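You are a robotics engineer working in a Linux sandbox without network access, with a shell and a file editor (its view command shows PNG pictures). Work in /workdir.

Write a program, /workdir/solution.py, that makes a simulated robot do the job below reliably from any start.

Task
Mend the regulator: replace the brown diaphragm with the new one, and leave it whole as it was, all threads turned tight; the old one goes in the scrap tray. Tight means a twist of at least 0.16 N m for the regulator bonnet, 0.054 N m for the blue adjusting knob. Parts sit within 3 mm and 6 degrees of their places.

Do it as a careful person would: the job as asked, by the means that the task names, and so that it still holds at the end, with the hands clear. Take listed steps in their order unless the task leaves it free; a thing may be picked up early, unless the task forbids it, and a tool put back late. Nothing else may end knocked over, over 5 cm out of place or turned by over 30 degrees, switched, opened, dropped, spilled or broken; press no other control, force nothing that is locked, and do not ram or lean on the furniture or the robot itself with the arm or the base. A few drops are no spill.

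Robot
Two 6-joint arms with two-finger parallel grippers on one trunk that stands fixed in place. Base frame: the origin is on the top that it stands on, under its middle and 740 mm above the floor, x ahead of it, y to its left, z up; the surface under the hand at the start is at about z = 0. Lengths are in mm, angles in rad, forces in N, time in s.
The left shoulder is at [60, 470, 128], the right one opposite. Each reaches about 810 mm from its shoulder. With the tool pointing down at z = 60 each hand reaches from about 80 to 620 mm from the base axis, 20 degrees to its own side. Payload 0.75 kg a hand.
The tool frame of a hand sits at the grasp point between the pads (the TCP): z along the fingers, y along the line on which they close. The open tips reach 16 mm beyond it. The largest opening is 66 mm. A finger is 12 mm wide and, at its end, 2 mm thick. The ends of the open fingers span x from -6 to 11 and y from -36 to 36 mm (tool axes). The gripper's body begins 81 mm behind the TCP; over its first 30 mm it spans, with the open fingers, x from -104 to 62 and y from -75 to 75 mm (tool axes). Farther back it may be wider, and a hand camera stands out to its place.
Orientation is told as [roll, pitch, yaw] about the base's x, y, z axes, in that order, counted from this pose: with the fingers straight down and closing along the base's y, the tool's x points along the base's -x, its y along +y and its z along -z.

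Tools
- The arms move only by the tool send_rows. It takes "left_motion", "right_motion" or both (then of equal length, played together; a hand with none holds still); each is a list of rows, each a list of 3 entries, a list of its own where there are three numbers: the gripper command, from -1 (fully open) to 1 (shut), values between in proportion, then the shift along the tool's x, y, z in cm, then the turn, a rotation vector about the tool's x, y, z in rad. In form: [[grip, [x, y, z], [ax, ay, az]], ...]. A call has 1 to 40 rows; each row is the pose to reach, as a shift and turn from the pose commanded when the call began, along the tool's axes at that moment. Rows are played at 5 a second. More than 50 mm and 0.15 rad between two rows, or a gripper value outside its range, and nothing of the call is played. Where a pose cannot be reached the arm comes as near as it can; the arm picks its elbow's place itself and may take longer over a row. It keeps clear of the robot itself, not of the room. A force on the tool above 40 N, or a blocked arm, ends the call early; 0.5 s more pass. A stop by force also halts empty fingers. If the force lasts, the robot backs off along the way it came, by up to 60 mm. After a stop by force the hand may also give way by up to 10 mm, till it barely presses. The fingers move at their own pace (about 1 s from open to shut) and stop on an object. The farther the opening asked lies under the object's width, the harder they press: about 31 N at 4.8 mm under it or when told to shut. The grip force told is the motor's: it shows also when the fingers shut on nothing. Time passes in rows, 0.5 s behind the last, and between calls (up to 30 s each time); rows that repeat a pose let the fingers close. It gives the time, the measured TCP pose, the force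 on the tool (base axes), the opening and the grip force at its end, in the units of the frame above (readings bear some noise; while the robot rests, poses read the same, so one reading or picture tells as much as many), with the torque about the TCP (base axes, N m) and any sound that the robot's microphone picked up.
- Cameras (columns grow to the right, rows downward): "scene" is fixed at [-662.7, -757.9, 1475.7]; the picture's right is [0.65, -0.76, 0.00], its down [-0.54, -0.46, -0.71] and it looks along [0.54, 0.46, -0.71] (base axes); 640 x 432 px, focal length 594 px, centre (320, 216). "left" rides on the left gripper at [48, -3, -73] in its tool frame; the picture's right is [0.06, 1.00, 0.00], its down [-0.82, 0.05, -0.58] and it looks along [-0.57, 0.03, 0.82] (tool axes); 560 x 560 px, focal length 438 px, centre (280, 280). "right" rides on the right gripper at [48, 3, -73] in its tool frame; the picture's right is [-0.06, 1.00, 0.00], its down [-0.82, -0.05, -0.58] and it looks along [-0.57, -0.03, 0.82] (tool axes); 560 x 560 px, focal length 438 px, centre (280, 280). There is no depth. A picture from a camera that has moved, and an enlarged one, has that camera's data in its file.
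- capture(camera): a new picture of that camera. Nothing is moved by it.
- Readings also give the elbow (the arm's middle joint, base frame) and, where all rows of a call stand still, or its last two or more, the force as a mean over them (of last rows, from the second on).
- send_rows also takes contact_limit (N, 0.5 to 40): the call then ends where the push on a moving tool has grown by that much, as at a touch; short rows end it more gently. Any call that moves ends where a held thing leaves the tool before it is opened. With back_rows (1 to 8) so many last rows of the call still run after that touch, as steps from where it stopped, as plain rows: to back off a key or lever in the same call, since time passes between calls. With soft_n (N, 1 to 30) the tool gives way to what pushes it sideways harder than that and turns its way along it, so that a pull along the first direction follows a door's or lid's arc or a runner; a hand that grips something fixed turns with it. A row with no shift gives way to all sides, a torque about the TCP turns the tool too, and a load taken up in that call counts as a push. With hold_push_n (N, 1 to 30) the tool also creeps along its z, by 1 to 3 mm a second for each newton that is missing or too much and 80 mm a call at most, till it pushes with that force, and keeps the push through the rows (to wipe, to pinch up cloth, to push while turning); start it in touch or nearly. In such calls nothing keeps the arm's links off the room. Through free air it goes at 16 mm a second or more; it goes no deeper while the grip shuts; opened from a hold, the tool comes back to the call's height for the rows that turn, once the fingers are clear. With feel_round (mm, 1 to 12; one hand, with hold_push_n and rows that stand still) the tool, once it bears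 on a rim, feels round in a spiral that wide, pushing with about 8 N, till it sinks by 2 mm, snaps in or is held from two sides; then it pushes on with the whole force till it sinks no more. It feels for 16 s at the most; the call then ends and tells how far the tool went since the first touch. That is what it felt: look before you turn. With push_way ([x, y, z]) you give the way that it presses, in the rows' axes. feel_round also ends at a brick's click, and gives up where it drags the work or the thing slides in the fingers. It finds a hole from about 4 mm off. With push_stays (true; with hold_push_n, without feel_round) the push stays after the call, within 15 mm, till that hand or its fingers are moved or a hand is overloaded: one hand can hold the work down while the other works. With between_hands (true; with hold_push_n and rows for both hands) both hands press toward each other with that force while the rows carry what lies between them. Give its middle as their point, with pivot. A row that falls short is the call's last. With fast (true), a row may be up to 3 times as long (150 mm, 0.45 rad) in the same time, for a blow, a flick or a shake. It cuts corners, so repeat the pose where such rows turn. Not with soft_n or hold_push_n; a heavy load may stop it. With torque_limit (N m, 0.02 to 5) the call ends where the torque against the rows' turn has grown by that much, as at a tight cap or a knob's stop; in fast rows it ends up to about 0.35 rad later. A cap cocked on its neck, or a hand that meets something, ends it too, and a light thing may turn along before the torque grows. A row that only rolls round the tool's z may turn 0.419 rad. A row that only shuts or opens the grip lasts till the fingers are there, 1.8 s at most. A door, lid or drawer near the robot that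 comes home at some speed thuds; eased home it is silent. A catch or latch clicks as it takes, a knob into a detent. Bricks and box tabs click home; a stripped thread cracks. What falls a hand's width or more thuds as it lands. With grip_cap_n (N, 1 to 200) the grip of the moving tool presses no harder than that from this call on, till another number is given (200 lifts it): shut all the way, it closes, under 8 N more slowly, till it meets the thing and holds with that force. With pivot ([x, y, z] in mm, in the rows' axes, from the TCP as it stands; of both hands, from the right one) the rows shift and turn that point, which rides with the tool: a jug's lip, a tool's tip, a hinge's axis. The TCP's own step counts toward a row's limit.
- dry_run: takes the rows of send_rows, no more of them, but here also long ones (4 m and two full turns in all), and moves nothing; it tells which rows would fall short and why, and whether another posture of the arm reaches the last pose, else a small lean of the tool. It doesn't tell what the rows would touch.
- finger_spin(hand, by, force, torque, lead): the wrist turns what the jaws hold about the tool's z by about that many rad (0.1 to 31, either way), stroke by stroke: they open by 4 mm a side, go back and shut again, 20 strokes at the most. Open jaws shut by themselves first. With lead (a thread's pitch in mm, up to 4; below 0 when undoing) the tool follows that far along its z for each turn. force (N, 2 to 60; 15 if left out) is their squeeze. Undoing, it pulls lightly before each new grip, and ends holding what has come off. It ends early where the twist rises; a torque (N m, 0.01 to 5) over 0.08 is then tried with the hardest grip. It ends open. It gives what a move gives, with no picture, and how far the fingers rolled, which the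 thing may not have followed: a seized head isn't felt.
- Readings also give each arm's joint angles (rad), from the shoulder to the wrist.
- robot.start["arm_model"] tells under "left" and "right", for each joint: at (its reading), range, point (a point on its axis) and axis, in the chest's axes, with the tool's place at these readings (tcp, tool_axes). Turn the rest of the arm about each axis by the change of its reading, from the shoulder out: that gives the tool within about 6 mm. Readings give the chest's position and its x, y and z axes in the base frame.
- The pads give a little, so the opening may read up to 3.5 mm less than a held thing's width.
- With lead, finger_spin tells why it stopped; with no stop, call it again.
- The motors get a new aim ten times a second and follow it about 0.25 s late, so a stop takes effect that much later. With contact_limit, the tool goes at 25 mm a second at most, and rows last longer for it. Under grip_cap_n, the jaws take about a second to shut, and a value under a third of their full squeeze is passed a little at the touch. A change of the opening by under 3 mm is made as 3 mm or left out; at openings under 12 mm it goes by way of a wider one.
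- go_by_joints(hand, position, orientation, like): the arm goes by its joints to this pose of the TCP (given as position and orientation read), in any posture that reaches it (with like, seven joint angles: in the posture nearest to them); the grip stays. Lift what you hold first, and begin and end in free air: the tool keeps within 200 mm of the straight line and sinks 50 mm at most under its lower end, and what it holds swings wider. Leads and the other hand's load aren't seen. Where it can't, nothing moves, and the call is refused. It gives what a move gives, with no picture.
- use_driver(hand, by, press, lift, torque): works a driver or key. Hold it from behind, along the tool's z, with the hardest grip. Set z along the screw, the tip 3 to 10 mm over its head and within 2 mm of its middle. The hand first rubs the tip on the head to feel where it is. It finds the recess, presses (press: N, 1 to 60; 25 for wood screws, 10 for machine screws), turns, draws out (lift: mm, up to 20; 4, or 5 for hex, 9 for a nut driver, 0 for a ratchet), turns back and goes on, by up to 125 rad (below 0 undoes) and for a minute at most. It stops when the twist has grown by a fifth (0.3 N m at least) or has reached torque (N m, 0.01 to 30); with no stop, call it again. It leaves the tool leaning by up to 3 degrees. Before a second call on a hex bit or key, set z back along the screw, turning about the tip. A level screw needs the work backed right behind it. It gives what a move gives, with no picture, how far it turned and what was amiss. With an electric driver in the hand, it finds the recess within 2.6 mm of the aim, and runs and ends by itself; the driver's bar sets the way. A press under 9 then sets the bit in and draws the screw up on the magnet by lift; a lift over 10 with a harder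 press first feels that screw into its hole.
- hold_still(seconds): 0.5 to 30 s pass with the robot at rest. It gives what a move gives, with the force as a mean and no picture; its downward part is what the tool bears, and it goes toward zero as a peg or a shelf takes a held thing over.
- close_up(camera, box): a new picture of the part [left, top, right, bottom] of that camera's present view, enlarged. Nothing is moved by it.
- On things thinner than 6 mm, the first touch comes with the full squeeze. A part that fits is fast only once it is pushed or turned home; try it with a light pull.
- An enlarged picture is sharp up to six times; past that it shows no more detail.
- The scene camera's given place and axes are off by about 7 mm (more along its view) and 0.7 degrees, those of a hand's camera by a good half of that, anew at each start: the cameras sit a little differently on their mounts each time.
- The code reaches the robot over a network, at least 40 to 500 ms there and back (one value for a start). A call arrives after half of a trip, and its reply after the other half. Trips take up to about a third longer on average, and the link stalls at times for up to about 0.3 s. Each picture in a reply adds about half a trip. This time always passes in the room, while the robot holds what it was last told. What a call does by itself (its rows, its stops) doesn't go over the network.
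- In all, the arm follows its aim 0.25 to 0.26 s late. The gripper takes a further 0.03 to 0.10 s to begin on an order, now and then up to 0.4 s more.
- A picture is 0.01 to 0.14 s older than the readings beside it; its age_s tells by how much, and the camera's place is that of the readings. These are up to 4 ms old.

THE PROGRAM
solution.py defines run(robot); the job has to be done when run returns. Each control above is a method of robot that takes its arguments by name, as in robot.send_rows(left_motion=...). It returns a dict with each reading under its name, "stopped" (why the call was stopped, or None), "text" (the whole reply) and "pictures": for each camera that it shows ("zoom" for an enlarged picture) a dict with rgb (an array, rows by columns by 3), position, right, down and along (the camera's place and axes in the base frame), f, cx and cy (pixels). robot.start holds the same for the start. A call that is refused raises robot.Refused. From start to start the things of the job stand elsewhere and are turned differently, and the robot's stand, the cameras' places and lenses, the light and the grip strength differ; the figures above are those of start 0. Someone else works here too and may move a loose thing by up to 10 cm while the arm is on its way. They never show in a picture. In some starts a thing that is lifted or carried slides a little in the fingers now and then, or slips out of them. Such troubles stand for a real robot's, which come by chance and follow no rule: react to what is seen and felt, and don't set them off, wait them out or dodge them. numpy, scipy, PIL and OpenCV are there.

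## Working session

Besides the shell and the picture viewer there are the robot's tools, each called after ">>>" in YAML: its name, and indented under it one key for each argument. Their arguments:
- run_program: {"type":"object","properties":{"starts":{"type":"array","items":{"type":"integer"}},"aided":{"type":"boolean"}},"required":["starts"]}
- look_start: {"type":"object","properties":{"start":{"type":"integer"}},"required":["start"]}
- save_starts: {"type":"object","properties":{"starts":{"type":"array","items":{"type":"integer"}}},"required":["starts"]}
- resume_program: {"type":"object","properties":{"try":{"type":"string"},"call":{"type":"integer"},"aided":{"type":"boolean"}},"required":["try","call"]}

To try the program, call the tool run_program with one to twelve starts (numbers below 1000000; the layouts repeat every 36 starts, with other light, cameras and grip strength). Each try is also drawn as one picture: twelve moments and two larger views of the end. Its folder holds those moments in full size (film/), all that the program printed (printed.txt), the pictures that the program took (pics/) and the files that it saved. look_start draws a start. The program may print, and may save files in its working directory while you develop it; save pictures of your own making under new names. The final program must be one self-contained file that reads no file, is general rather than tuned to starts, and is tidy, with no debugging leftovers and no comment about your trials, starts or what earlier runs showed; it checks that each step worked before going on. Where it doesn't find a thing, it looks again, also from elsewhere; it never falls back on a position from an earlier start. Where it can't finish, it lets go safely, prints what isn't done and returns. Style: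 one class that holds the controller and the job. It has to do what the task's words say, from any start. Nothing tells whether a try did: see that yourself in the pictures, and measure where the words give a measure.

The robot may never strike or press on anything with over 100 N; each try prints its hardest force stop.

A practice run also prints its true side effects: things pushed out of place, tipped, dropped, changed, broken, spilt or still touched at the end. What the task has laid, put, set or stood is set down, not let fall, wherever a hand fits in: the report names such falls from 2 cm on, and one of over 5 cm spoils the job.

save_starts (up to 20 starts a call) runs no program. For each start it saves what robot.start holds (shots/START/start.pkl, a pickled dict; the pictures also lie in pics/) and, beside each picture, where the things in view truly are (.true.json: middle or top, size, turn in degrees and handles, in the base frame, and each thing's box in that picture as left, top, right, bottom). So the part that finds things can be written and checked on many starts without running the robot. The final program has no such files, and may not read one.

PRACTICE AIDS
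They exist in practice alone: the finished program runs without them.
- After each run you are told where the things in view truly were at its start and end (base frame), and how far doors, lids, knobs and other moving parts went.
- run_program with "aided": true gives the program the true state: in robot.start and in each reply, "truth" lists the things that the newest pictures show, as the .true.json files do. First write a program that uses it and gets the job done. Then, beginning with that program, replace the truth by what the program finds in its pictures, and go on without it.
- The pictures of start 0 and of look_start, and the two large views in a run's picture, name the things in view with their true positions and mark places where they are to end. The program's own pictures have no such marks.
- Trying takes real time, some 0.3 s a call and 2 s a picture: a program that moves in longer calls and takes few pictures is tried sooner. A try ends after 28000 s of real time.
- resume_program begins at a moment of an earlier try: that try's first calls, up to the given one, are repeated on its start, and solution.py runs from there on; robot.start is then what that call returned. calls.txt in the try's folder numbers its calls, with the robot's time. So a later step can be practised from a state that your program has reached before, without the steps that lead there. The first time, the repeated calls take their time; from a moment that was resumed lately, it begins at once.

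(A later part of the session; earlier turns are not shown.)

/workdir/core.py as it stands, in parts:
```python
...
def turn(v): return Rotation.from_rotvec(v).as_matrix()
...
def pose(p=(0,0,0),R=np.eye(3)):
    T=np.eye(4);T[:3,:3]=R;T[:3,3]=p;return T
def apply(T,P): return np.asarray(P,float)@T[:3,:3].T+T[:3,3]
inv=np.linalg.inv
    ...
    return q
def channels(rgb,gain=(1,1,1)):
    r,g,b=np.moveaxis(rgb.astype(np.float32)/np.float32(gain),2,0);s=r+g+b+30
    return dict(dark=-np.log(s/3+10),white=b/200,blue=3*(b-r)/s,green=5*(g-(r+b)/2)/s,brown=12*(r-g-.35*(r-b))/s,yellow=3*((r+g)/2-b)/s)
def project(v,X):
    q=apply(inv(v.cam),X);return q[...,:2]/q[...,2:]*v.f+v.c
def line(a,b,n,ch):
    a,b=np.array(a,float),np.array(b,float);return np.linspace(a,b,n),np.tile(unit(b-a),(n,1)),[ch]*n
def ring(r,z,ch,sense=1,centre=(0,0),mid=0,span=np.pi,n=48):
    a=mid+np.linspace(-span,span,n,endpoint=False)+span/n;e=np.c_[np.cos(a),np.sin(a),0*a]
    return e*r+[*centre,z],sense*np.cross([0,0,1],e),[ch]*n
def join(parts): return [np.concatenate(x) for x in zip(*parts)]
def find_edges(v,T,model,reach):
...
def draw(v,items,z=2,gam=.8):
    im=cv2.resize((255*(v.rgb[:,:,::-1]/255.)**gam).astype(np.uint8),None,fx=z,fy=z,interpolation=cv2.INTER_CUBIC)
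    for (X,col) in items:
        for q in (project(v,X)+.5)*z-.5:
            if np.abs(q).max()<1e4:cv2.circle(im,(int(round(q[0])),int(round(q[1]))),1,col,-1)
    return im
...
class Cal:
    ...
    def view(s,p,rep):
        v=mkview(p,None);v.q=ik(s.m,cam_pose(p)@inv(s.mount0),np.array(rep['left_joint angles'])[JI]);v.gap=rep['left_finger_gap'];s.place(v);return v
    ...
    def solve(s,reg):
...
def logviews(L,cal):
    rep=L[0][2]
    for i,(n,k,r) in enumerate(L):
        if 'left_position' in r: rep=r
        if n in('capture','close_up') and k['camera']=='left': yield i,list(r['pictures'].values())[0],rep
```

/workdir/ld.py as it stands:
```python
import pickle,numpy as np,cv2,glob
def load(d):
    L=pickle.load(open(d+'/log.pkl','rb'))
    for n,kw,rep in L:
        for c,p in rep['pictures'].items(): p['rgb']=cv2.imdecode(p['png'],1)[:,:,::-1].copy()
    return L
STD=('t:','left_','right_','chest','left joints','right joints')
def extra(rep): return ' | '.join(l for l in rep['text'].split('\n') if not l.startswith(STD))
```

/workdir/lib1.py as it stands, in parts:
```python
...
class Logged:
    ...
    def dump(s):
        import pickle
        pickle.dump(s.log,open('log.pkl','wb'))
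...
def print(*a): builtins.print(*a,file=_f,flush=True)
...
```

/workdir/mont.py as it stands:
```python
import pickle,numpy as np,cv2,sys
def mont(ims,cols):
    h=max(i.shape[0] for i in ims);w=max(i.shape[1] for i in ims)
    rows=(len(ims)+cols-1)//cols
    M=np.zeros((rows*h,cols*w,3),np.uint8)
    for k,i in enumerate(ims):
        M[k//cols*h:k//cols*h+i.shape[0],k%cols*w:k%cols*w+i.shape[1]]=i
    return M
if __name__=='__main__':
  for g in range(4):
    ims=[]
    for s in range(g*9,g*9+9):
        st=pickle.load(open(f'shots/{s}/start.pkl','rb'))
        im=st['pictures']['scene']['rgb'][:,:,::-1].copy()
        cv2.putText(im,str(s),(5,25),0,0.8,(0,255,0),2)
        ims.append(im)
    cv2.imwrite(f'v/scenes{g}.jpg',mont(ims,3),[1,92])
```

View /workdir/v/b.jpg

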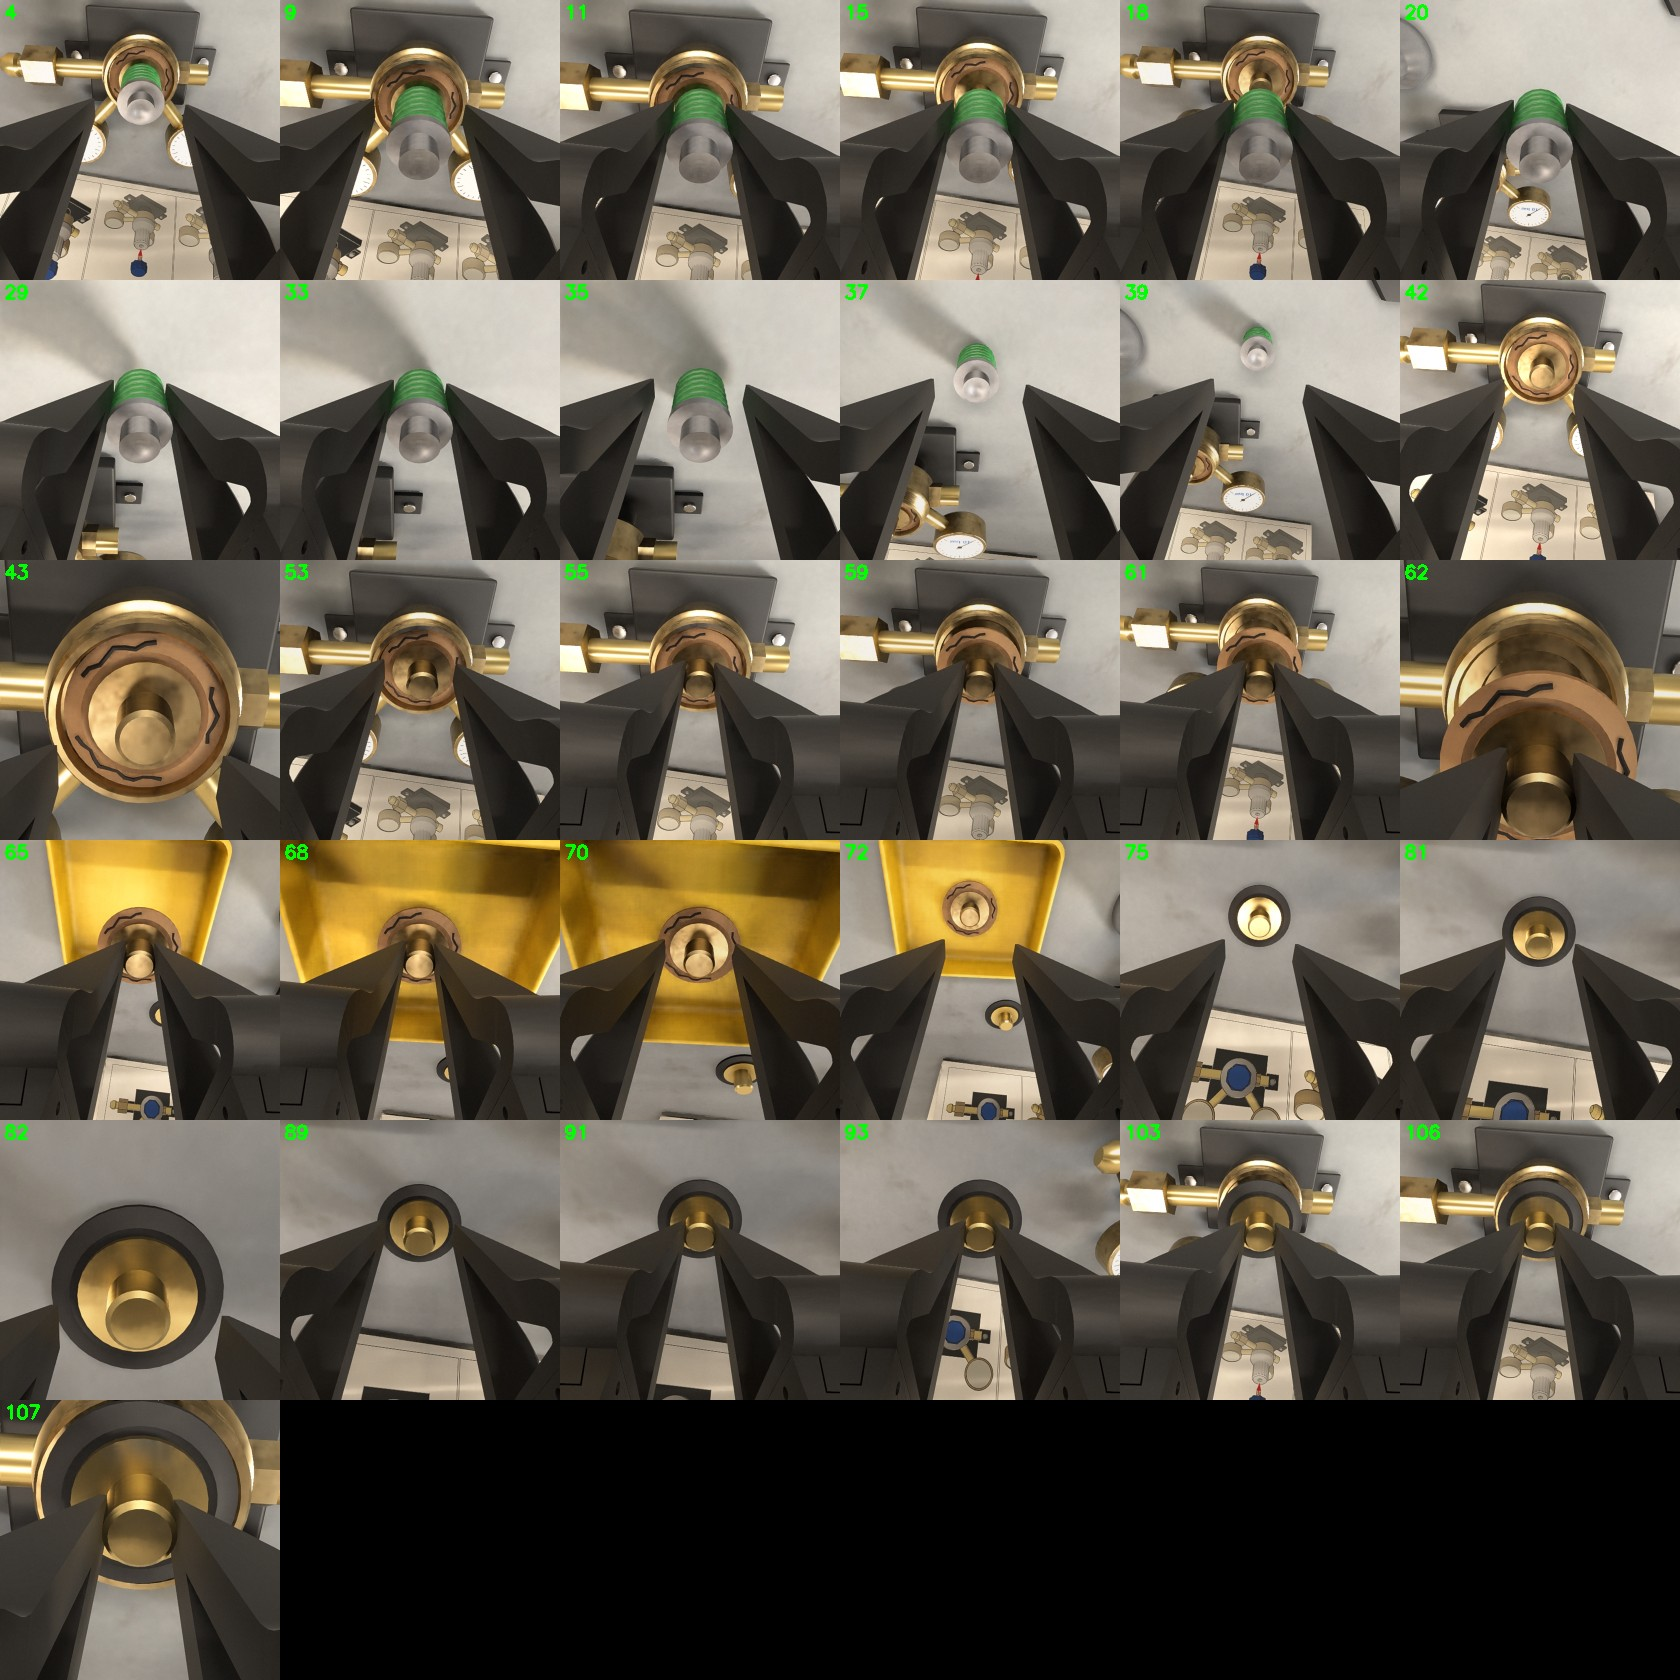

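```bash
cd /workdir && cat > geo5.py <<'E'
from core import *
from ld import load
from mont import mont
import pickle,sys
cal,reg=pickle.load(open('cal1.pkl','rb'))['8']
def az(e): return np.arctan2(e[1],e[0])
def m_new(eye,G):
    a=az(eye)
    return join([ring(G['r1'],G['z1'],'yellow',mid=a,span=2.4,n=48),ring(G['r2'],G['z2'],'dark',mid=a,span=1.5,n=30),ring(G['r2'],G['z3'],'dark',mid=a+np.pi,span=1.6,n=30)])
def m_old(eye,G):
    a=az(eye)
    return join([ring(G['r1'],G['z1'],'brown',-1,mid=a,span=2.4,n=48),ring(G['r2'],G['z2'],'brown',mid=a,span=1.5,n=30),ring(G['r2'],G['z3'],'brown',mid=a+np.pi,span=1.6,n=30)])
def sides(eye,r,z0,z1,n,ch):
    h=np.arccos(min(1,r/np.hypot(*eye[:2])));o=[]
    for s in(-1,1):
        p=r*np.array([np.cos(az(eye)+s*h),np.sin(az(eye)+s*h)]);o.append(line(*([*p,z0],[*p,z1])[::s],n,ch))
    return o
def m_spring(eye,G):
    a=az(eye)
    return join([ring(G['r1'],G['z1'],'green',mid=a,span=1.2,n=30),ring(G['r2'],G['z2'],'green',-1,mid=a,span=1.1,n=24)]+sides(eye,G['r3'],5,27,10,'green')+[ring(G['r4'],G['z4'],'dark',-1,mid=a+s*1.85,span=.45,n=10) for s in(-1,1)])
def m_bon(eye,G):
    a=az(eye)
    return join([ring(G['r1'],G['z1'],'blue',mid=a+np.pi,span=1.4,n=36),ring(G['r2'],G['z2'],'blue',mid=a,span=.9,n=24),ring(G['r3'],G['z3'],'dark',-1,mid=a,span=1,n=30)])
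SETS=dict(new=(m_new,dict(r1=15.1,z1=3,r2=22,z2=.5,z3=2),'new diaphragm',9,{'013':(75,81,82,89,91,93,103,106,107),'018':(4,17,18,24,25,27,29,30),'023':(25,28,31,34,37,40,43)}),
 old=(m_old,dict(r1=15.1,z1=3,r2=22,z2=.5,z3=2),'brown diaphragm',9,{'013':(42,43,53,55,59,61,62,65,68,70,72)}),
 spring=(m_spring,dict(r1=13,z1=1.5,r2=13,z2=32,r3=13,r4=13,z4=35),'green spring',16,{'013':(4,9,11,15,18,20,29,33,35,37,39),'018':(36,40,42,48,53,56,57,59,60,64,65,72,73,75,77,78),'023':(25,47)}),
 bon=(m_bon,dict(r1=19.5,z1=100,r2=20,z2=83,r3=29.5,z3=2),'regulator bonnet',32,{'019':(6,17,19,21,26,32,39,45,51,57,61,63,65,67,69),'023':(64,65,72,73,79,80)}))
model,G,name,h,ids=SETS[sys.argv[1]];V=[]
for run in ids:
    L=load('runs/%s_start8'%run)
    for i,p,rep in logviews(L,cal):
        if i not in ids[run]:continue
        v=cal.view(p,rep);v.i=run+':%d'%i
        tr=[t for r in L[max(0,i-1):i+1] for t in r[2].get('truth',[]) if t['name']==name]
        if not tr: print('no truth',i);continue
        t=tr[-1];v.T=reg@pose(np.array(t['centre'])-[300,270,h]);v.tilt=t['tilt'];v.held=rep['left_gripper_force']>3;V.append(v)
K=list(G);y=np.r_[[G[k] for k in K],np.zeros(6*len(V))];y0=y.copy()
def T(y,j): x=y[len(K)+6*j:][:6];T=V[j].T;return pose(T[:3,3]+x[:3],turn(x[3:]/100)@T[:3,:3])
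for reach in(4,3,2,1.5,1):
    M=[]
    for j,v in enumerate(V):
        eye=apply(inv(T(y,j)),v.cam[:3,3]);m=model(eye,dict(zip(K,y)));px=v.f/np.linalg.norm(eye)
        ok,e,n=find_edges(v,T(y,j),m,max(2,round(reach*px)))
        u=project(v,apply(T(y,j),m[0])).astype(int).clip(0,559);ok&=~v.mask[u[:,1],u[:,0]]|(m[0][:,2]>33)
        M.append((eye,ok,e,n,px))
    def r1(y,j):
        g=dict(zip(K,y));v=V[j];eye,ok,e,n,px=M[j]
        return (((project(v,apply(T(y,j),model(eye,g)[0]))-e)*n).sum(1))[ok]/px/(.15*reach)
    W=np.r_[[1/3]*len(K),np.concatenate([[1.5,1.5,1.5,*[.5 if v.held else 4]*2,10] for v in V])]
    for it in range(5):
        H=np.diag(W*W);b=W*W*(y-y0);R=[]
        for j,v in enumerate(V):
            r=r1(y,j);R.append(r);I=np.r_[:len(K),len(K)+6*j+np.arange(6)]
            if not len(r):continue
            J=np.array([(r1(y+np.eye(len(y))[i]*1e-3,j)-r)/1e-3 for i in I]).T;w=1/(1+r*r)/3
            H[np.ix_(I,I)]+=J.T@(J*w[:,None]);b[I]+=J.T@(w*r)
        y=y-np.linalg.solve(H,b)
    print(np.median(np.abs(np.concatenate(R)))*.15*reach,{k:round(float(a),2) for k,a in zip(K,y)})
ims=[]
for j,v in enumerate(V):
    print(v.i,v.held,v.tilt,y[len(K)+6*j:][:5],len(R[j]),(np.abs(R[j])<2).mean().round(2))
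    X=apply(T(y,j),model(M[j][0],dict(zip(K,y)))[0]);ok=M[j][1].copy();ok[ok]=np.abs(R[j])<2
    im=draw(v,[(X[ok],(0,255,0)),(X[~ok],(0,0,255))],2,.7);u=project(v,X)*2;a,b=(u.min(0)-30).clip(0).astype(int),(u.max(0)+30).astype(int)
    im=im[a[1]:b[1],a[0]:b[0]];s=330/max(im.shape[:2]);ims.append(cv2.resize(im,None,fx=s,fy=s,interpolation=cv2.INTER_AREA))
cv2.imwrite('v/%s.jpg'%sys.argv[1],mont(ims,6),[1,92])
E
for k in new old spring bon; do python3 geo5.py $k; done
```

```text
0.26662290249775233 {'r1': 15.61, 'z1': 1.38, 'r2': 23.01, 'z2': 1.01, 'z3': -0.66}
0.23584282577772486 {'r1': 15.62, 'z1': 1.3, 'r2': 23.16, 'z2': 1.76, 'z3': -1.07}
0.20767287024112974 {'r1': 15.62, 'z1': 1.28, 'r2': 23.18, 'z2': 2.1, 'z3': -1.3}
0.16340177287021973 {'r1': 15.59, 'z1': 1.57, 'r2': 23.14, 'z2': 2.62, 'z3': -1.74}
0.12457034802365516 {'r1': 15.56, 'z1': 1.77, 'r2': 23.12, 'z2': 3.02, 'z3': -1.8}
013:75 False 0 [ 0.6   0.19 -0.87 -0.01  0.09] 83 0.43
013:81 False 0 [ 0.47 -0.29 -0.32 -0.03  0.12] 87 0.68
013:82 False 0 [ 0.68 -0.23 -0.8  -0.   -0.01] 94 0.83
013:89 False 0 [ 0.43 -0.32  0.34 -0.    0.07] 85 0.92
013:91 True 0 [-0.37 -1.08 -0.21  0.29 -0.05] 62 0.82
013:93 True 2 [ 0.02 -0.17 -0.28 -0.07  0.77] 63 0.79
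013:103 True 0 [-0.1  -0.62 -0.15 -0.25 -0.21] 57 0.86
013:106 True 0 [-0.36 -0.55 -0.5   1.05 -0.99] 67 0.72
013:107 True 0 [ 0.54 -0.59 -0.52  1.88 -1.71] 67 0.6
018:4 True 0 [ 0.28 -0.45 -0.14  0.27  0.47] 57 0.79
018:17 True 0 [ 0.44 -0.42 -0.33  0.29 -0.02] 60 0.78
018:18 True 0 [-0.28 -0.48 -1.19  0.6  -1.99] 62 0.77
018:24 True 1 [-0.4  -0.07  0.36  0.61 -3.08] 74 0.68
018:25 True 1 [-0.42 -0.28  0.03  0.04 -2.  ] 68 0.65
018:27 False 0 [-0.4  -0.24  0.31  0.01 -0.07] 82 0.7
018:29 False 0 [-0.34  0.01  1.01  0.05 -0.04] 76 0.87
018:30 False 0 [-0.24 -0.12  0.93  0.   -0.04] 81 0.84
023:25 False 0 [-0.8   0.23  0.23  0.02  0.01] 92 0.67
023:28 False 0 [-0.57  0.41  0.35  0.04  0.01] 108 0.54
023:31 False 0 [-0.16  0.43  0.52  0.04 -0.03] 108 0.56
023:34 False 0 [ 0.13  0.35  0.22  0.02 -0.01] 92 0.83
023:37 False 0 [ 0.37 -0.23  0.55  0.   -0.01] 96 0.78
023:40 False 0 [-0.09 -0.63  0.02 -0.02  0.01] 98 0.83
023:43 False 0 [-0.41 -0.57  0.24  0.03  0.04] 94 0.73
0.2008927131302236 {'r1': 15.12, 'z1': 2.43, 'r2': 22.23, 'z2': -0.49, 'z3': 0.55}
0.15989591932050068 {'r1': 15.14, 'z1': 2.45, 'r2': 22.18, 'z2': -0.72, 'z3': 0.35}
0.12576016494610287 {'r1': 15.14, 'z1': 2.52, 'r2': 22.12, 'z2': -0.82, 'z3': 0.2}
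0.10875088945934211 {'r1': 15.15, 'z1': 2.55, 'r2': 22.08, 'z2': -0.9, 'z3': 0.24}
0.08680571858816079 {'r1': 15.17, 'z1': 2.61, 'r2': 22.02, 'z2': -1.01, 'z3': 0.27}
013:42 False 0 [-0.39  0.21 -0.5   0.02 -0.01] 86 0.73
013:43 False 0 [-0.31  0.26 -0.52  0.   -0.01] 86 0.85
013:53 False 0 [-0.54  0.02 -0.63  0.02  0.01] 79 0.76
013:55 True 0 [-0.26 -0.38  0.66 -1.15  0.56] 54 0.69
013:59 True 0 [-0.43  0.18  0.   -0.24  0.95] 66 0.7
013:61 True 1 [-0.42  0.09  0.09  0.09  1.57] 66 0.64
013:62 True 1 [-0.45 -0.05  0.32 -0.32  0.77] 58 0.97
013:65 True 1 [ 0.46 -0.67 -0.11  0.56 -1.13] 67 0.94
013:68 True 0 [-0.19 -0.76  0.19 -0.03 -1.34] 68 0.93
013:70 False 0 [ 0.57 -1.53  0.37 -0.01 -0.04] 94 1.0
013:72 False 0 [ 1.15 -1.07 -0.04 -0.02  0.01] 108 0.99
0.11942174317855422 {'r1': 12.7, 'z1': 0.14, 'r2': 13.13, 'z2': 30.3, 'r3': 12.8, 'r4': 13.33, 'z4': 35.3}
0.10208229191466703 {'r1': 12.72, 'z1': 0.18, 'r2': 13.17, 'z2': 30.32, 'r3': 12.79, 'r4': 13.36, 'z4': 35.02}
0.08049912976263975 {'r1': 12.72, 'z1': 0.23, 'r2': 13.18, 'z2': 30.35, 'r3': 12.78, 'r4': 13.37, 'z4': 34.8}
0.07075237552351199 {'r1': 12.73, 'z1': 0.25, 'r2': 13.17, 'z2': 30.35, 'r3': 12.78, 'r4': 13.36, 'z4': 34.73}
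0.06054853985325253 {'r1': 12.73, 'z1': 0.28, 'r2': 13.17, 'z2': 30.38, 'r3': 12.78, 'r4': 13.35, 'z4': 34.65}
013:4 False 0 [-0.08 -0.09 -0.24  0.22  0.19] 89 0.75
013:9 False 0 [-0.08 -0.4  -0.51  0.14 -0.2 ] 83 0.84
013:11 True 0 [-0.06 -0.33 -0.35  1.3  -0.77] 61 0.84
013:15 True 0 [ 0.21 -0.01 -0.41  0.85 -0.87] 58 0.84
013:18 True 0 [ 0.27  0.44 -0.31  1.12 -0.59] 57 0.93
013:20 True 1 [ 0.63 -0.14  0.58  0.09 -1.8 ] 64 0.97
013:29 True 0 [-0.06 -0.99  0.16  0.87 -0.69] 57 0.95
013:33 True 0 [ 0.18 -0.76 -0.22  0.54 -1.27] 57 0.95
013:35 False 0 [ 0.17 -0.68 -0.31  0.17 -0.06] 70 0.99
013:37 False 0 [-0.13 -0.67  0.03  0.12 -0.07] 77 0.95
013:39 False 0 [ 0.18 -0.61  0.08  0.09 -0.1 ] 71 0.87
018:36 False 0 [ 0.15 -0.59  0.07  0.17 -0.15] 77 0.97
018:40 False 0 [ 0.13 -0.84 -0.33  0.15 -0.06] 70 0.99
018:42 True 1 [-0.08 -0.43  0.4  -2.51 -0.45] 56 0.95
018:48 True 1 [ 0.23  0.15  0.38 -0.8   0.64] 56 0.89
018:53 True 1 [-0.03  0.41 -0.06 -0.86  0.64] 57 0.89
018:56 True 1 [-0.56  0.3   0.37 -0.27  0.77] 58 0.91
018:57 True 1 [-0.61  0.23  0.31 -0.34  1.07] 57 0.96
018:59 True 2 [-0.49  0.26  0.04  0.3   2.12] 58 0.95
018:60 True 2 [-0.5   0.11 -0.07  0.22  2.4 ] 57 0.95
018:64 True 1 [-0.8  -0.45  0.02 -0.93  0.7 ] 56 0.98
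018:65 True 1 [-0.69 -0.43 -0.07 -1.03  0.95] 56 0.98
018:72 True 1 [-0.58  0.02  0.18 -0.11  1.3 ] 58 0.9
018:73 True 1 [-0.66 -0.03  0.13 -0.19  1.64] 58 0.95
018:75 False 0 [ 0.09 -0.06  0.41 -0.05 -0.11] 74 0.7
018:77 False 0 [ 0.12  0.47 -0.32 -0.34  0.05] 81 0.69
018:78 False 0 [ 0.13  0.09  0.09 -0.22 -0.07] 84 0.62
023:25 False 0 [-0.82 -0.15 -0.34  0.1  -0.01] 92 0.97
023:47 False 0 [-0.45 -0.75  0.22 -0.11 -0.1 ] 73 0.88
0.3059179524947027 {'r1': 18.55, 'z1': 99.41, 'r2': 19.39, 'z2': 81.94, 'r3': 29.61, 'z3': 1.25}
0.13909789508279002 {'r1': 18.14, 'z1': 99.0, 'r2': 19.35, 'z2': 81.3, 'r3': 29.62, 'z3': 0.82}
0.08291793382185801 {'r1': 18.0, 'z1': 99.02, 'r2': 19.26, 'z2': 81.2, 'r3': 29.61, 'z3': 0.28}
0.06098846528029361 {'r1': 17.95, 'z1': 99.06, 'r2': 19.22, 'z2': 81.2, 'r3': 29.61, 'z3': 0.21}
0.04491950629997877 {'r1': 17.94, 'z1': 99.07, 'r2': 19.21, 'z2': 81.23, 'r3': 29.61, 'z3': 0.19}
019:6 False 0 [-0.05 -0.59  0.77  0.04  0.21] 48 0.71
019:17 False 0 [ 0.15 -0.89  0.23  0.18 -0.03] 45 0.89
019:19 True 0 [ 0.04  0.31  0.44  1.03 -0.24] 43 0.93
019:21 True 2 [-0.01 -0.    0.18  1.65 -0.54] 41 0.78
019:26 True 0 [ 0.23  0.27 -0.31  0.65  0.26] 63 0.87
019:32 True 1 [ 0.3   0.09 -0.18  1.39  0.32] 64 0.84
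019:39 True 1 [ 0.68  0.31 -0.08  0.68 -0.62] 70 0.83
019:45 True 1 [-0.16  0.25 -0.67  1.16 -0.37] 65 0.86
019:51 True 1 [-0.43 -0.35 -0.57  0.88 -0.46] 60 0.82
019:57 True 0 [-0.54 -0.4  -0.2   0.11  0.38] 77 0.87
019:61 True 0 [-0.39 -0.24 -0.46  0.21  0.3 ] 75 0.91
019:63 True 0 [-0.32 -0.56 -0.34 -0.34 -0.31] 65 0.86
019:65 True 0 [-0.17 -0.64 -0.06 -0.93 -0.04] 67 0.94
019:67 True 0 [-0.11 -0.55 -0.91 -0.16  0.08] 73 0.92
019:69 True 0 [-0.34 -0.9  -0.95 -0.14  0.04] 72 0.9
023:64 False 0 [-0.39 -1.19  0.33  0.1  -0.03] 59 0.73
023:65 False 0 [-0.07 -1.2   0.38  0.12 -0.04] 29 0.69
023:72 False 0 [ 0.2  -0.63  0.5   0.07  0.02] 53 0.7
023:73 False 0 [ 0.1  -0.7   0.51  0.1   0.01] 44 0.84
023:79 False 0 [-0.1  -0.74  0.51  0.08  0.02] 53 0.75
023:80 False 0 [-0.01 -0.72  0.67  0.07  0.03] 47 0.87
```

View /workdir/v/new.jpg

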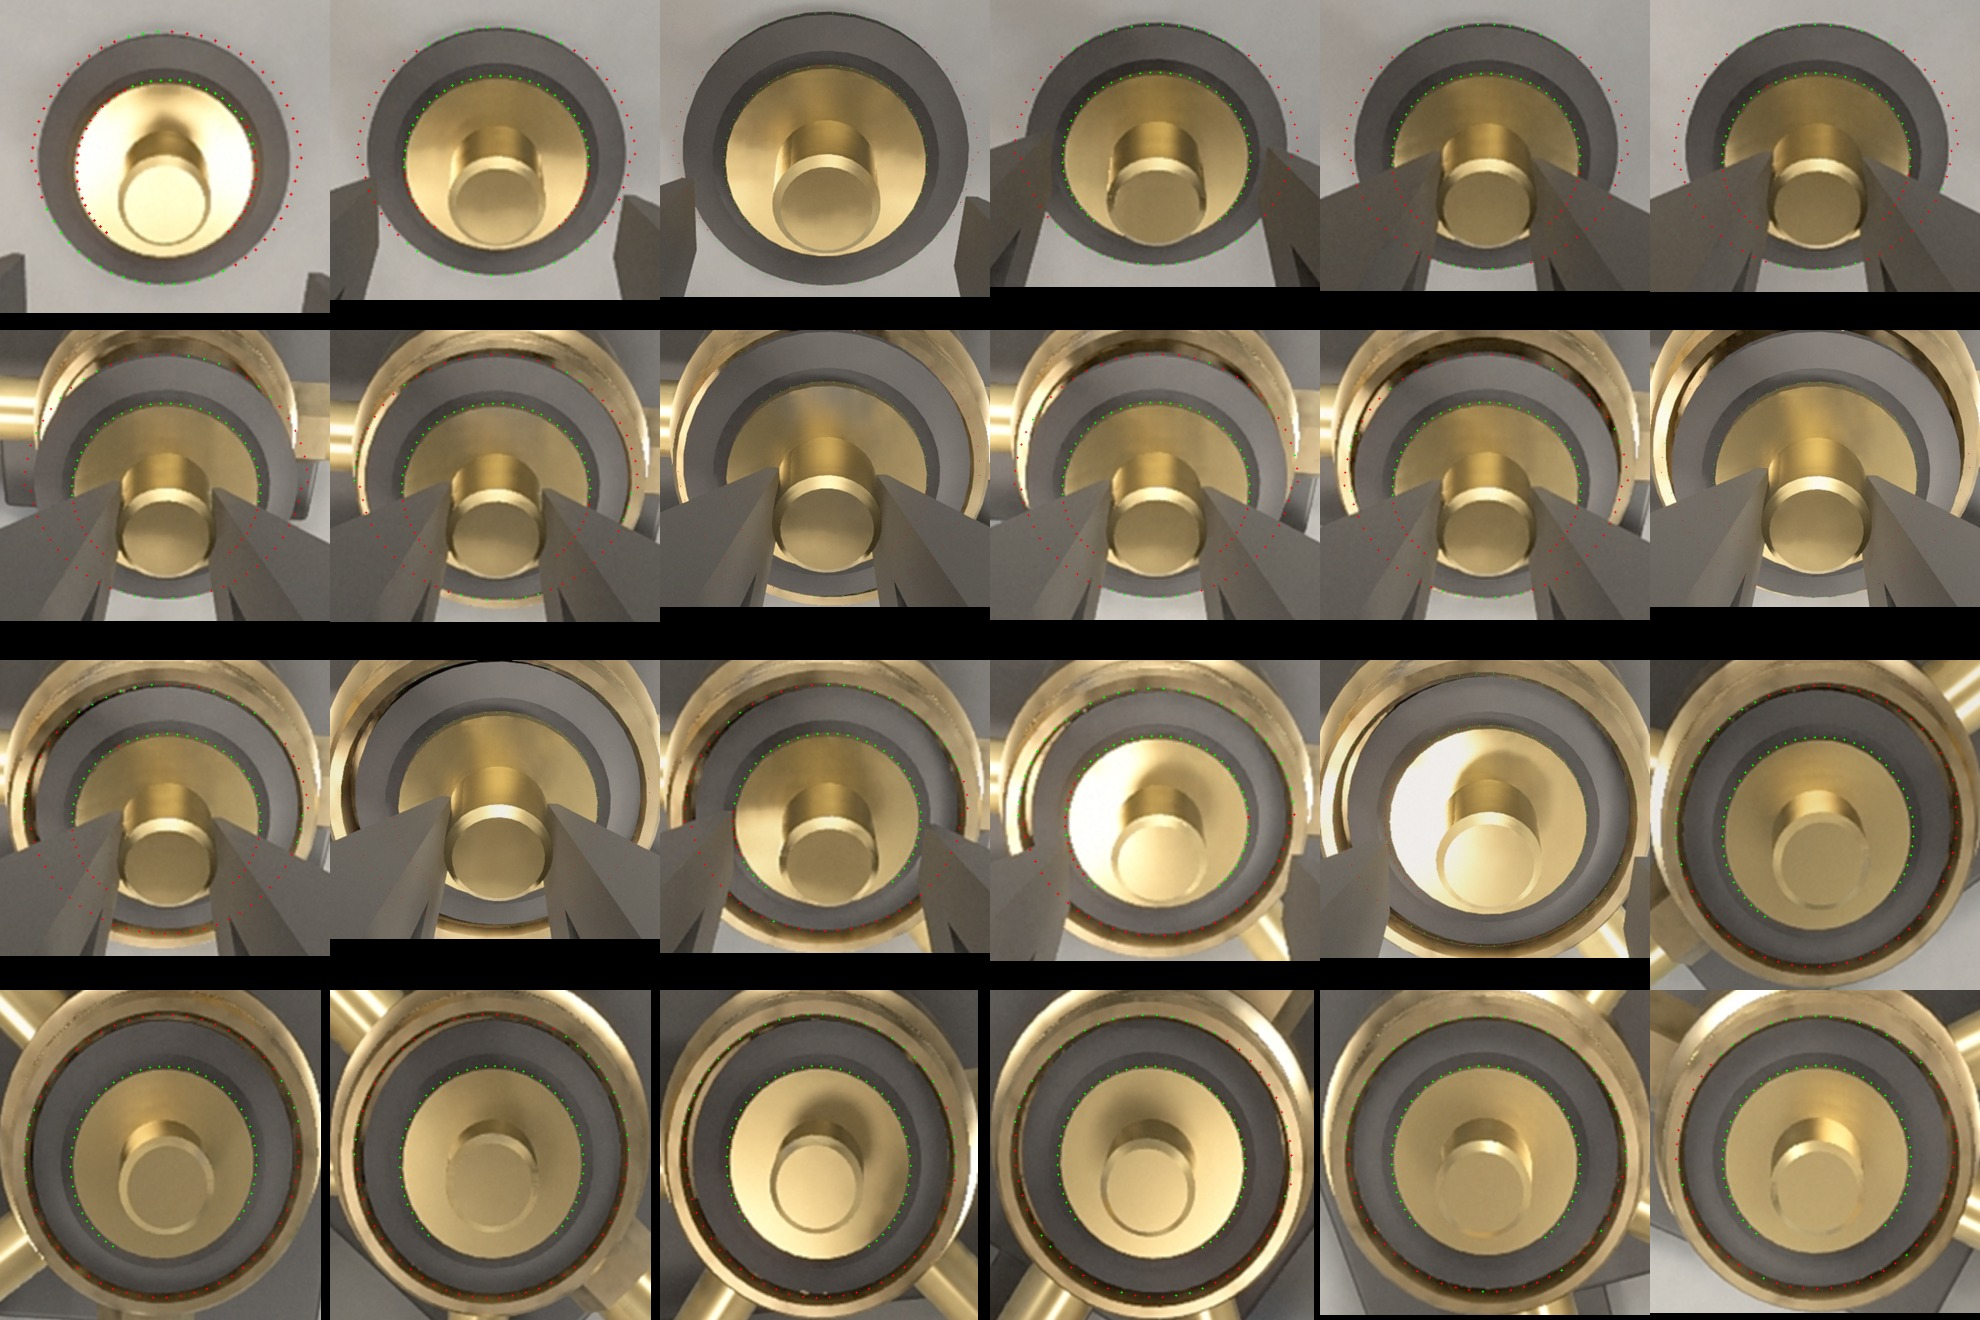

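View /workdir/v/bon.jpg

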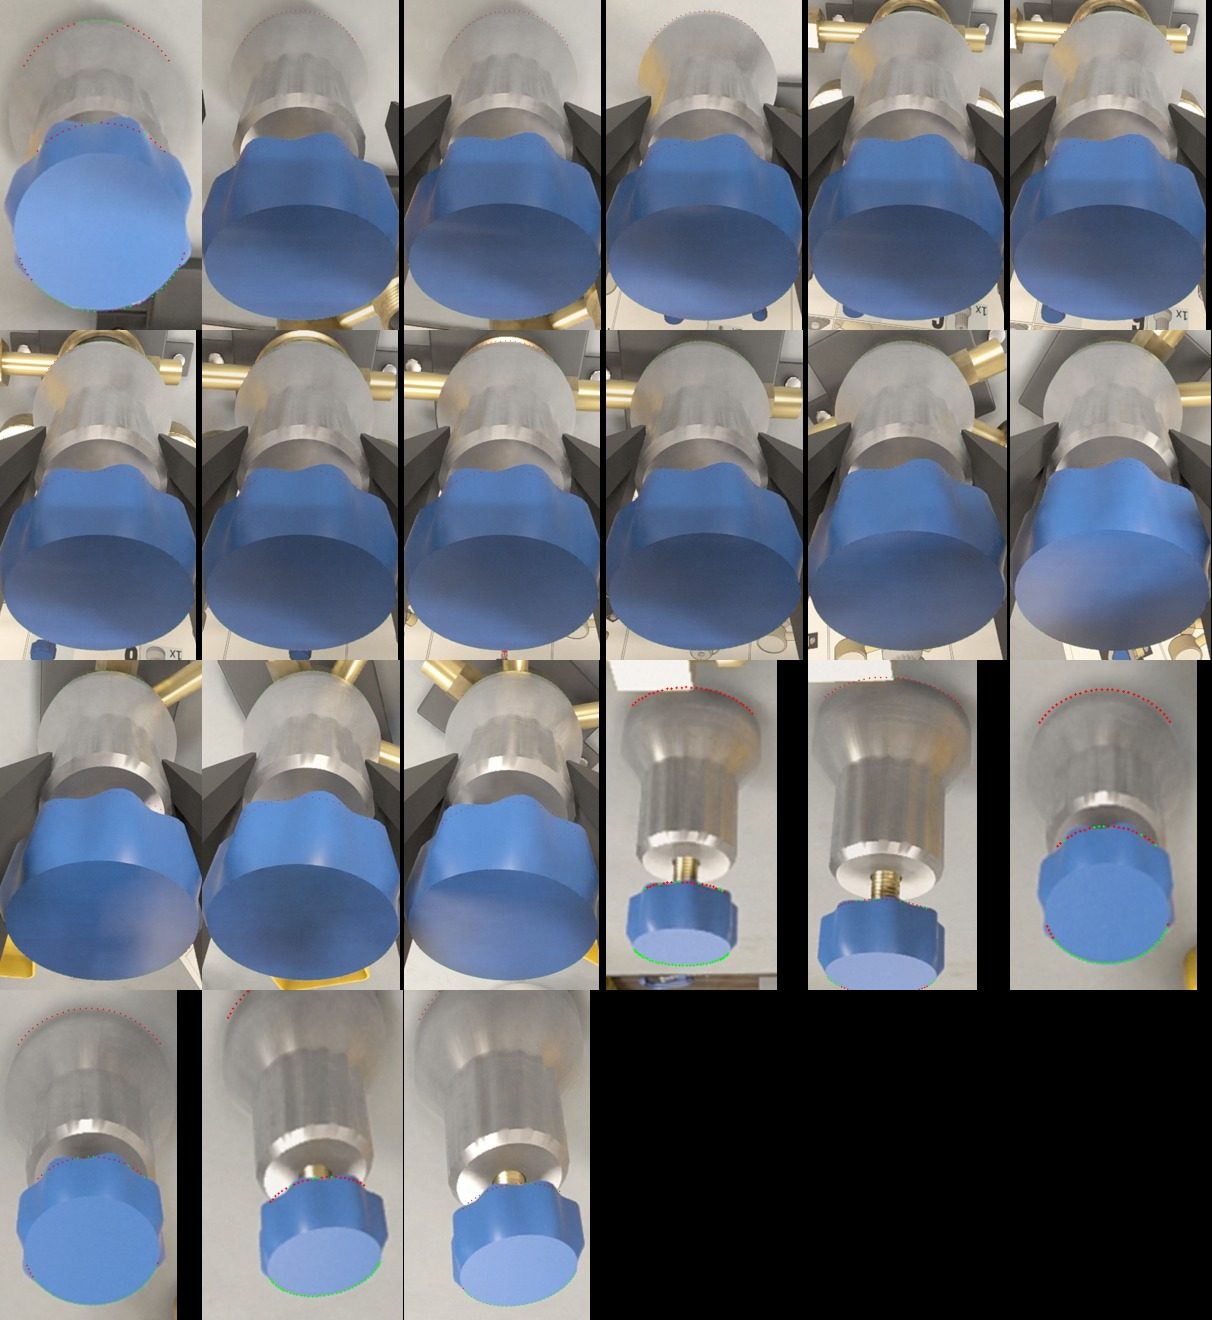

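```bash
cd /workdir && python3 - <<'E'
s=open('core.py').read()
a=s.index("def channels(");b=s.index("def project(")
s=s[:a]+'''def channels(rgb,gain=(1.03,1,.95)):
    im=rgb.astype(np.float32)/np.float32(gain)
    r,g,b=np.moveaxis(im,2,0)/(cv2.blur(im.mean(2),(41,41))+30)
    return dict(dark=-(r+g)*.6,white=b,blue=b-r,green=2*g-r-b,brown=3*(r-g-.55*(g-b)),brass=1.5*r-.7*b)
'''+s[b:]
open('core.py','w').write(s)
s=open('geo5.py').read()
s=s.replace("'yellow'","'brass'").replace("'013':(75,81,82,89,91,93,103,106,107),'018':(4,17,18,24,25,27,29,30),'023':(25,28,31,34,37,40,43)","'013':(75,81,82,89,91,93,103,106,107),'018':(4,17,18,24,25,27,29,30),'023':(25,28,31,34,37,40,43)")
s=s.replace("        M.append((eye","        if sys.argv[1]=='new' and v.T[2,3]>45 and np.hypot(*(v.T[:2,3]-reg[:2,3]))<20: ok&=m[2]=='brass'\n        M.append((eye")
s=s.replace("r1=19.5,z1=100,r2=20,z2=83","r1=18,z1=99.5,r2=20,z2=82")
open('geo5.py','w').write(s)
E
python3 cal1.py; python3 - <<'E'
import pickle,sys
sys.path.insert(0,'/workdir')
from core import *
V=pickle.load(open('/workdir/geo2.pkl','rb'))
for v in V: v.ch=channels(v.rgb)
pickle.dump(V,open('/workdir/geo2.pkl','wb'))
E
python3 geo4.py; for k in new old spring bon; do python3 geo5.py $k > v/$k.txt; sed -n 5p v/$k.txt; done; cat v/new.txt
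```

```text
fingers [-5.46 -0.63  6.73] 1.0 [ 0.27 -0.24  0.59]
8 25 dq [ 0.    0.06  0.3  -2.77 -0.7   0.11] mount [ 6.04 -0.67 -6.86] [-0.23  0.21  0.  ] reg [304.22 275.45   0.43] [0.   0.   0.78]
8 25 dq [ 0.    0.04  0.31 -2.83 -0.71  0.07] mount [ 5.52 -0.15 -6.96] [-0.18  0.26 -0.  ] reg [304.69 275.96   0.5 ] [0.   0.   0.75]
[0.31 0.17 0.42 0.13 0.17 0.08] 1.9022324085235596
fingers [ 0.56 -0.51 -5.48] 1.0 [0.13 0.21 0.21]
1 23 dq [ 0.02 -0.12  0.35 -1.08  0.19 -2.49] mount [-0.81  0.84  4.98] [0.15 0.01 0.03] reg [251.14  71.64   0.65] [0.   0.   0.46]
1 23 dq [ 0.02 -0.12  0.31 -1.06  0.23 -2.49] mount [-0.65  0.77  5.41] [ 0.14 -0.01  0.03] reg [250.96  71.59   0.46] [0.   0.   0.46]
[0.22 0.13 0.34 0.11 0.14 0.08] 1.8866615295410156
fingers [-0.63  0.74 -0.31] 1.0 [ 0.52 -0.01 -0.03]
4 22 dq [ 0.03 -0.33  0.12  2.58 -0.19 -0.73] mount [ 0.2   0.46 -0.98] [-0.14  0.47  0.01] reg [293.8  115.28   0.49] [ 0.    0.   -0.78]
4 22 dq [ 0.04 -0.45  0.18  2.6  -0.26 -0.66] mount [-0.15 -0.71 -0.21] [-0.26  0.53  0.01] reg [293.87 114.39   0.21] [ 0.    0.   -0.74]
[0.36 0.24 0.63 0.24 0.18 0.13] 1.845707654953003
56
0.12056579709966815 {'gx': 62.07, 'gy': 52.05, 'gz': 50.81, 'gr': 22.1, 'px': 39.92, 'py': 45.0, 'pz': 11.02, 'pb': 1.5, 'tx': 11.98, 'ty': 66.94, 'tz': 2.54, 'tb': 0.0, 'z1': 4.16, 'z2': -1.31, 'z3': 0.45, 'rr': 23.07, 'rz': 61.32, 'bias': 0.04}
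0.10892199968297972 {'gx': 62.08, 'gy': 52.04, 'gz': 50.59, 'gr': 22.1, 'px': 39.93, 'py': 45.01, 'pz': 10.77, 'pb': 1.5, 'tx': 11.99, 'ty': 66.91, 'tz': 2.3, 'tb': 0.0, 'z1': 4.34, 'z2': -1.43, 'z3': 0.38, 'rr': 23.07, 'rz': 61.09, 'bias': 0.08}
0.1099309737773116 {'gx': 62.08, 'gy': 52.04, 'gz': 50.6, 'gr': 22.1, 'px': 39.93, 'py': 45.01, 'pz': 10.77, 'pb': 1.5, 'tx': 11.99, 'ty': 66.91, 'tz': 2.32, 'tb': 0.0, 'z1': 4.39, 'z2': -1.35, 'z3': 0.43, 'rr': 23.07, 'rz': 61.1, 'bias': 0.08}
0.02769259321846705 {'r1': 15.12, 'z1': 2.4, 'r2': 21.85, 'z2': -1.34, 'z3': 0.2}
0.07083974676649293 {'r1': 15.13, 'z1': 2.58, 'r2': 21.98, 'z2': -1.11, 'z3': 0.31}
0.050051043486776504 {'r1': 12.73, 'z1': 0.3, 'r2': 13.23, 'z2': 30.61, 'r3': 12.83, 'r4': 13.33, 'z4': 34.66}
0.049450630864088345 {'r1': 17.93, 'z1': 99.12, 'r2': 19.07, 'z2': 81.08, 'r3': 29.58, 'z3': 0.23}
0.04305077206035977 {'r1': 15.14, 'z1': 2.23, 'r2': 21.91, 'z2': -1.29, 'z3': 0.12}
0.03827145585301049 {'r1': 15.14, 'z1': 2.27, 'r2': 21.9, 'z2': -1.32, 'z3': 0.12}
0.032990226491630775 {'r1': 15.13, 'z1': 2.33, 'r2': 21.89, 'z2': -1.32, 'z3': 0.14}
0.029894677848503 {'r1': 15.12, 'z1': 2.37, 'r2': 21.87, 'z2': -1.32, 'z3': 0.17}
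0.02769259321846705 {'r1': 15.12, 'z1': 2.4, 'r2': 21.85, 'z2': -1.34, 'z3': 0.2}
013:75 False 0 [ 0.27 -0.17  0.4   0.01 -0.01] 108 0.98
013:81 False 0 [ 0.13 -0.18  0.31 -0.   -0.01] 103 1.0
013:82 False 0 [ 0.15 -0.16  0.29 -0.    0.  ] 103 1.0
013:89 False 0 [ 0.18 -0.22  0.47 -0.   -0.03] 95 0.99
013:91 True 0 [-0.72 -0.99  0.15  0.04 -0.26] 74 0.97
013:93 True 2 [-0.3  -0.02  0.09  1.64  0.79] 75 0.97
013:103 True 0 [-0.38 -0.61  0.05  0.07  0.18] 32 0.97
013:106 True 0 [-0.62 -0.48 -0.21 -0.06 -0.13] 32 0.97
013:107 True 0 [ 0.28 -0.34 -0.28  0.21 -0.14] 32 0.78
018:4 True 0 [ 0.05 -0.41  0.03 -0.01  0.26] 32 0.94
018:17 True 0 [ 0.15 -0.39 -0.1   0.02  0.11] 32 0.94
018:18 True 0 [-0.68 -0.4  -0.33  0.45 -0.33] 32 0.78
018:24 True 1 [-0.57  0.04 -0.29  0.24 -0.16] 32 0.91
018:25 True 1 [-0.51  0.06 -0.32  0.46 -0.31] 32 0.78
018:27 False 0 [-0.5  -0.12 -0.13 -0.   -0.  ] 43 0.98
018:29 False 0 [-0.3   0.29  0.47  0.01 -0.  ] 45 1.0
018:30 False 0 [-0.08  0.3  -0.09 -0.    0.01] 44 1.0
023:25 False 0 [-0.65  0.25 -0.08 -0.01 -0.  ] 48 1.0
023:28 False 0 [-0.49  0.38 -0.35 -0.01 -0.  ] 48 1.0
023:31 False 0 [-0.2   0.45 -0.1  -0.   -0.  ] 48 1.0
023:34 False 0 [ 0.11  0.52 -0.16 -0.    0.  ] 48 1.0
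023:37 False 0 [ 0.32  0.02  0.11 -0.   -0.  ] 48 1.0
023:40 False 0 [ 0.01 -0.29 -0.04  0.    0.  ] 48 1.0
023:43 False 0 [-0.25 -0.44 -0.08 -0.   -0.01] 48 1.0
```

```bash
cd /workdir && python3 - <<'E'
from ld import *
from mont import mont
g=lambda L,i:list(L[i][2]['pictures'].values())[0]['rgb'][:,:,::-1]
L=load('runs/018_start8');M=load('runs/013_start8')
ims=[g(L,18)[:400],g(L,25)[:400],g(M,107)[:400],g(M,82)[100:500]]
ims=[cv2.resize((255*(i/255.)**.7).astype(np.uint8),None,fx=1.7,fy=1.7,interpolation=cv2.INTER_CUBIC) for i in ims]
cv2.imwrite('v/a.jpg',mont(ims,2))
E
```

```text
(no output)
```

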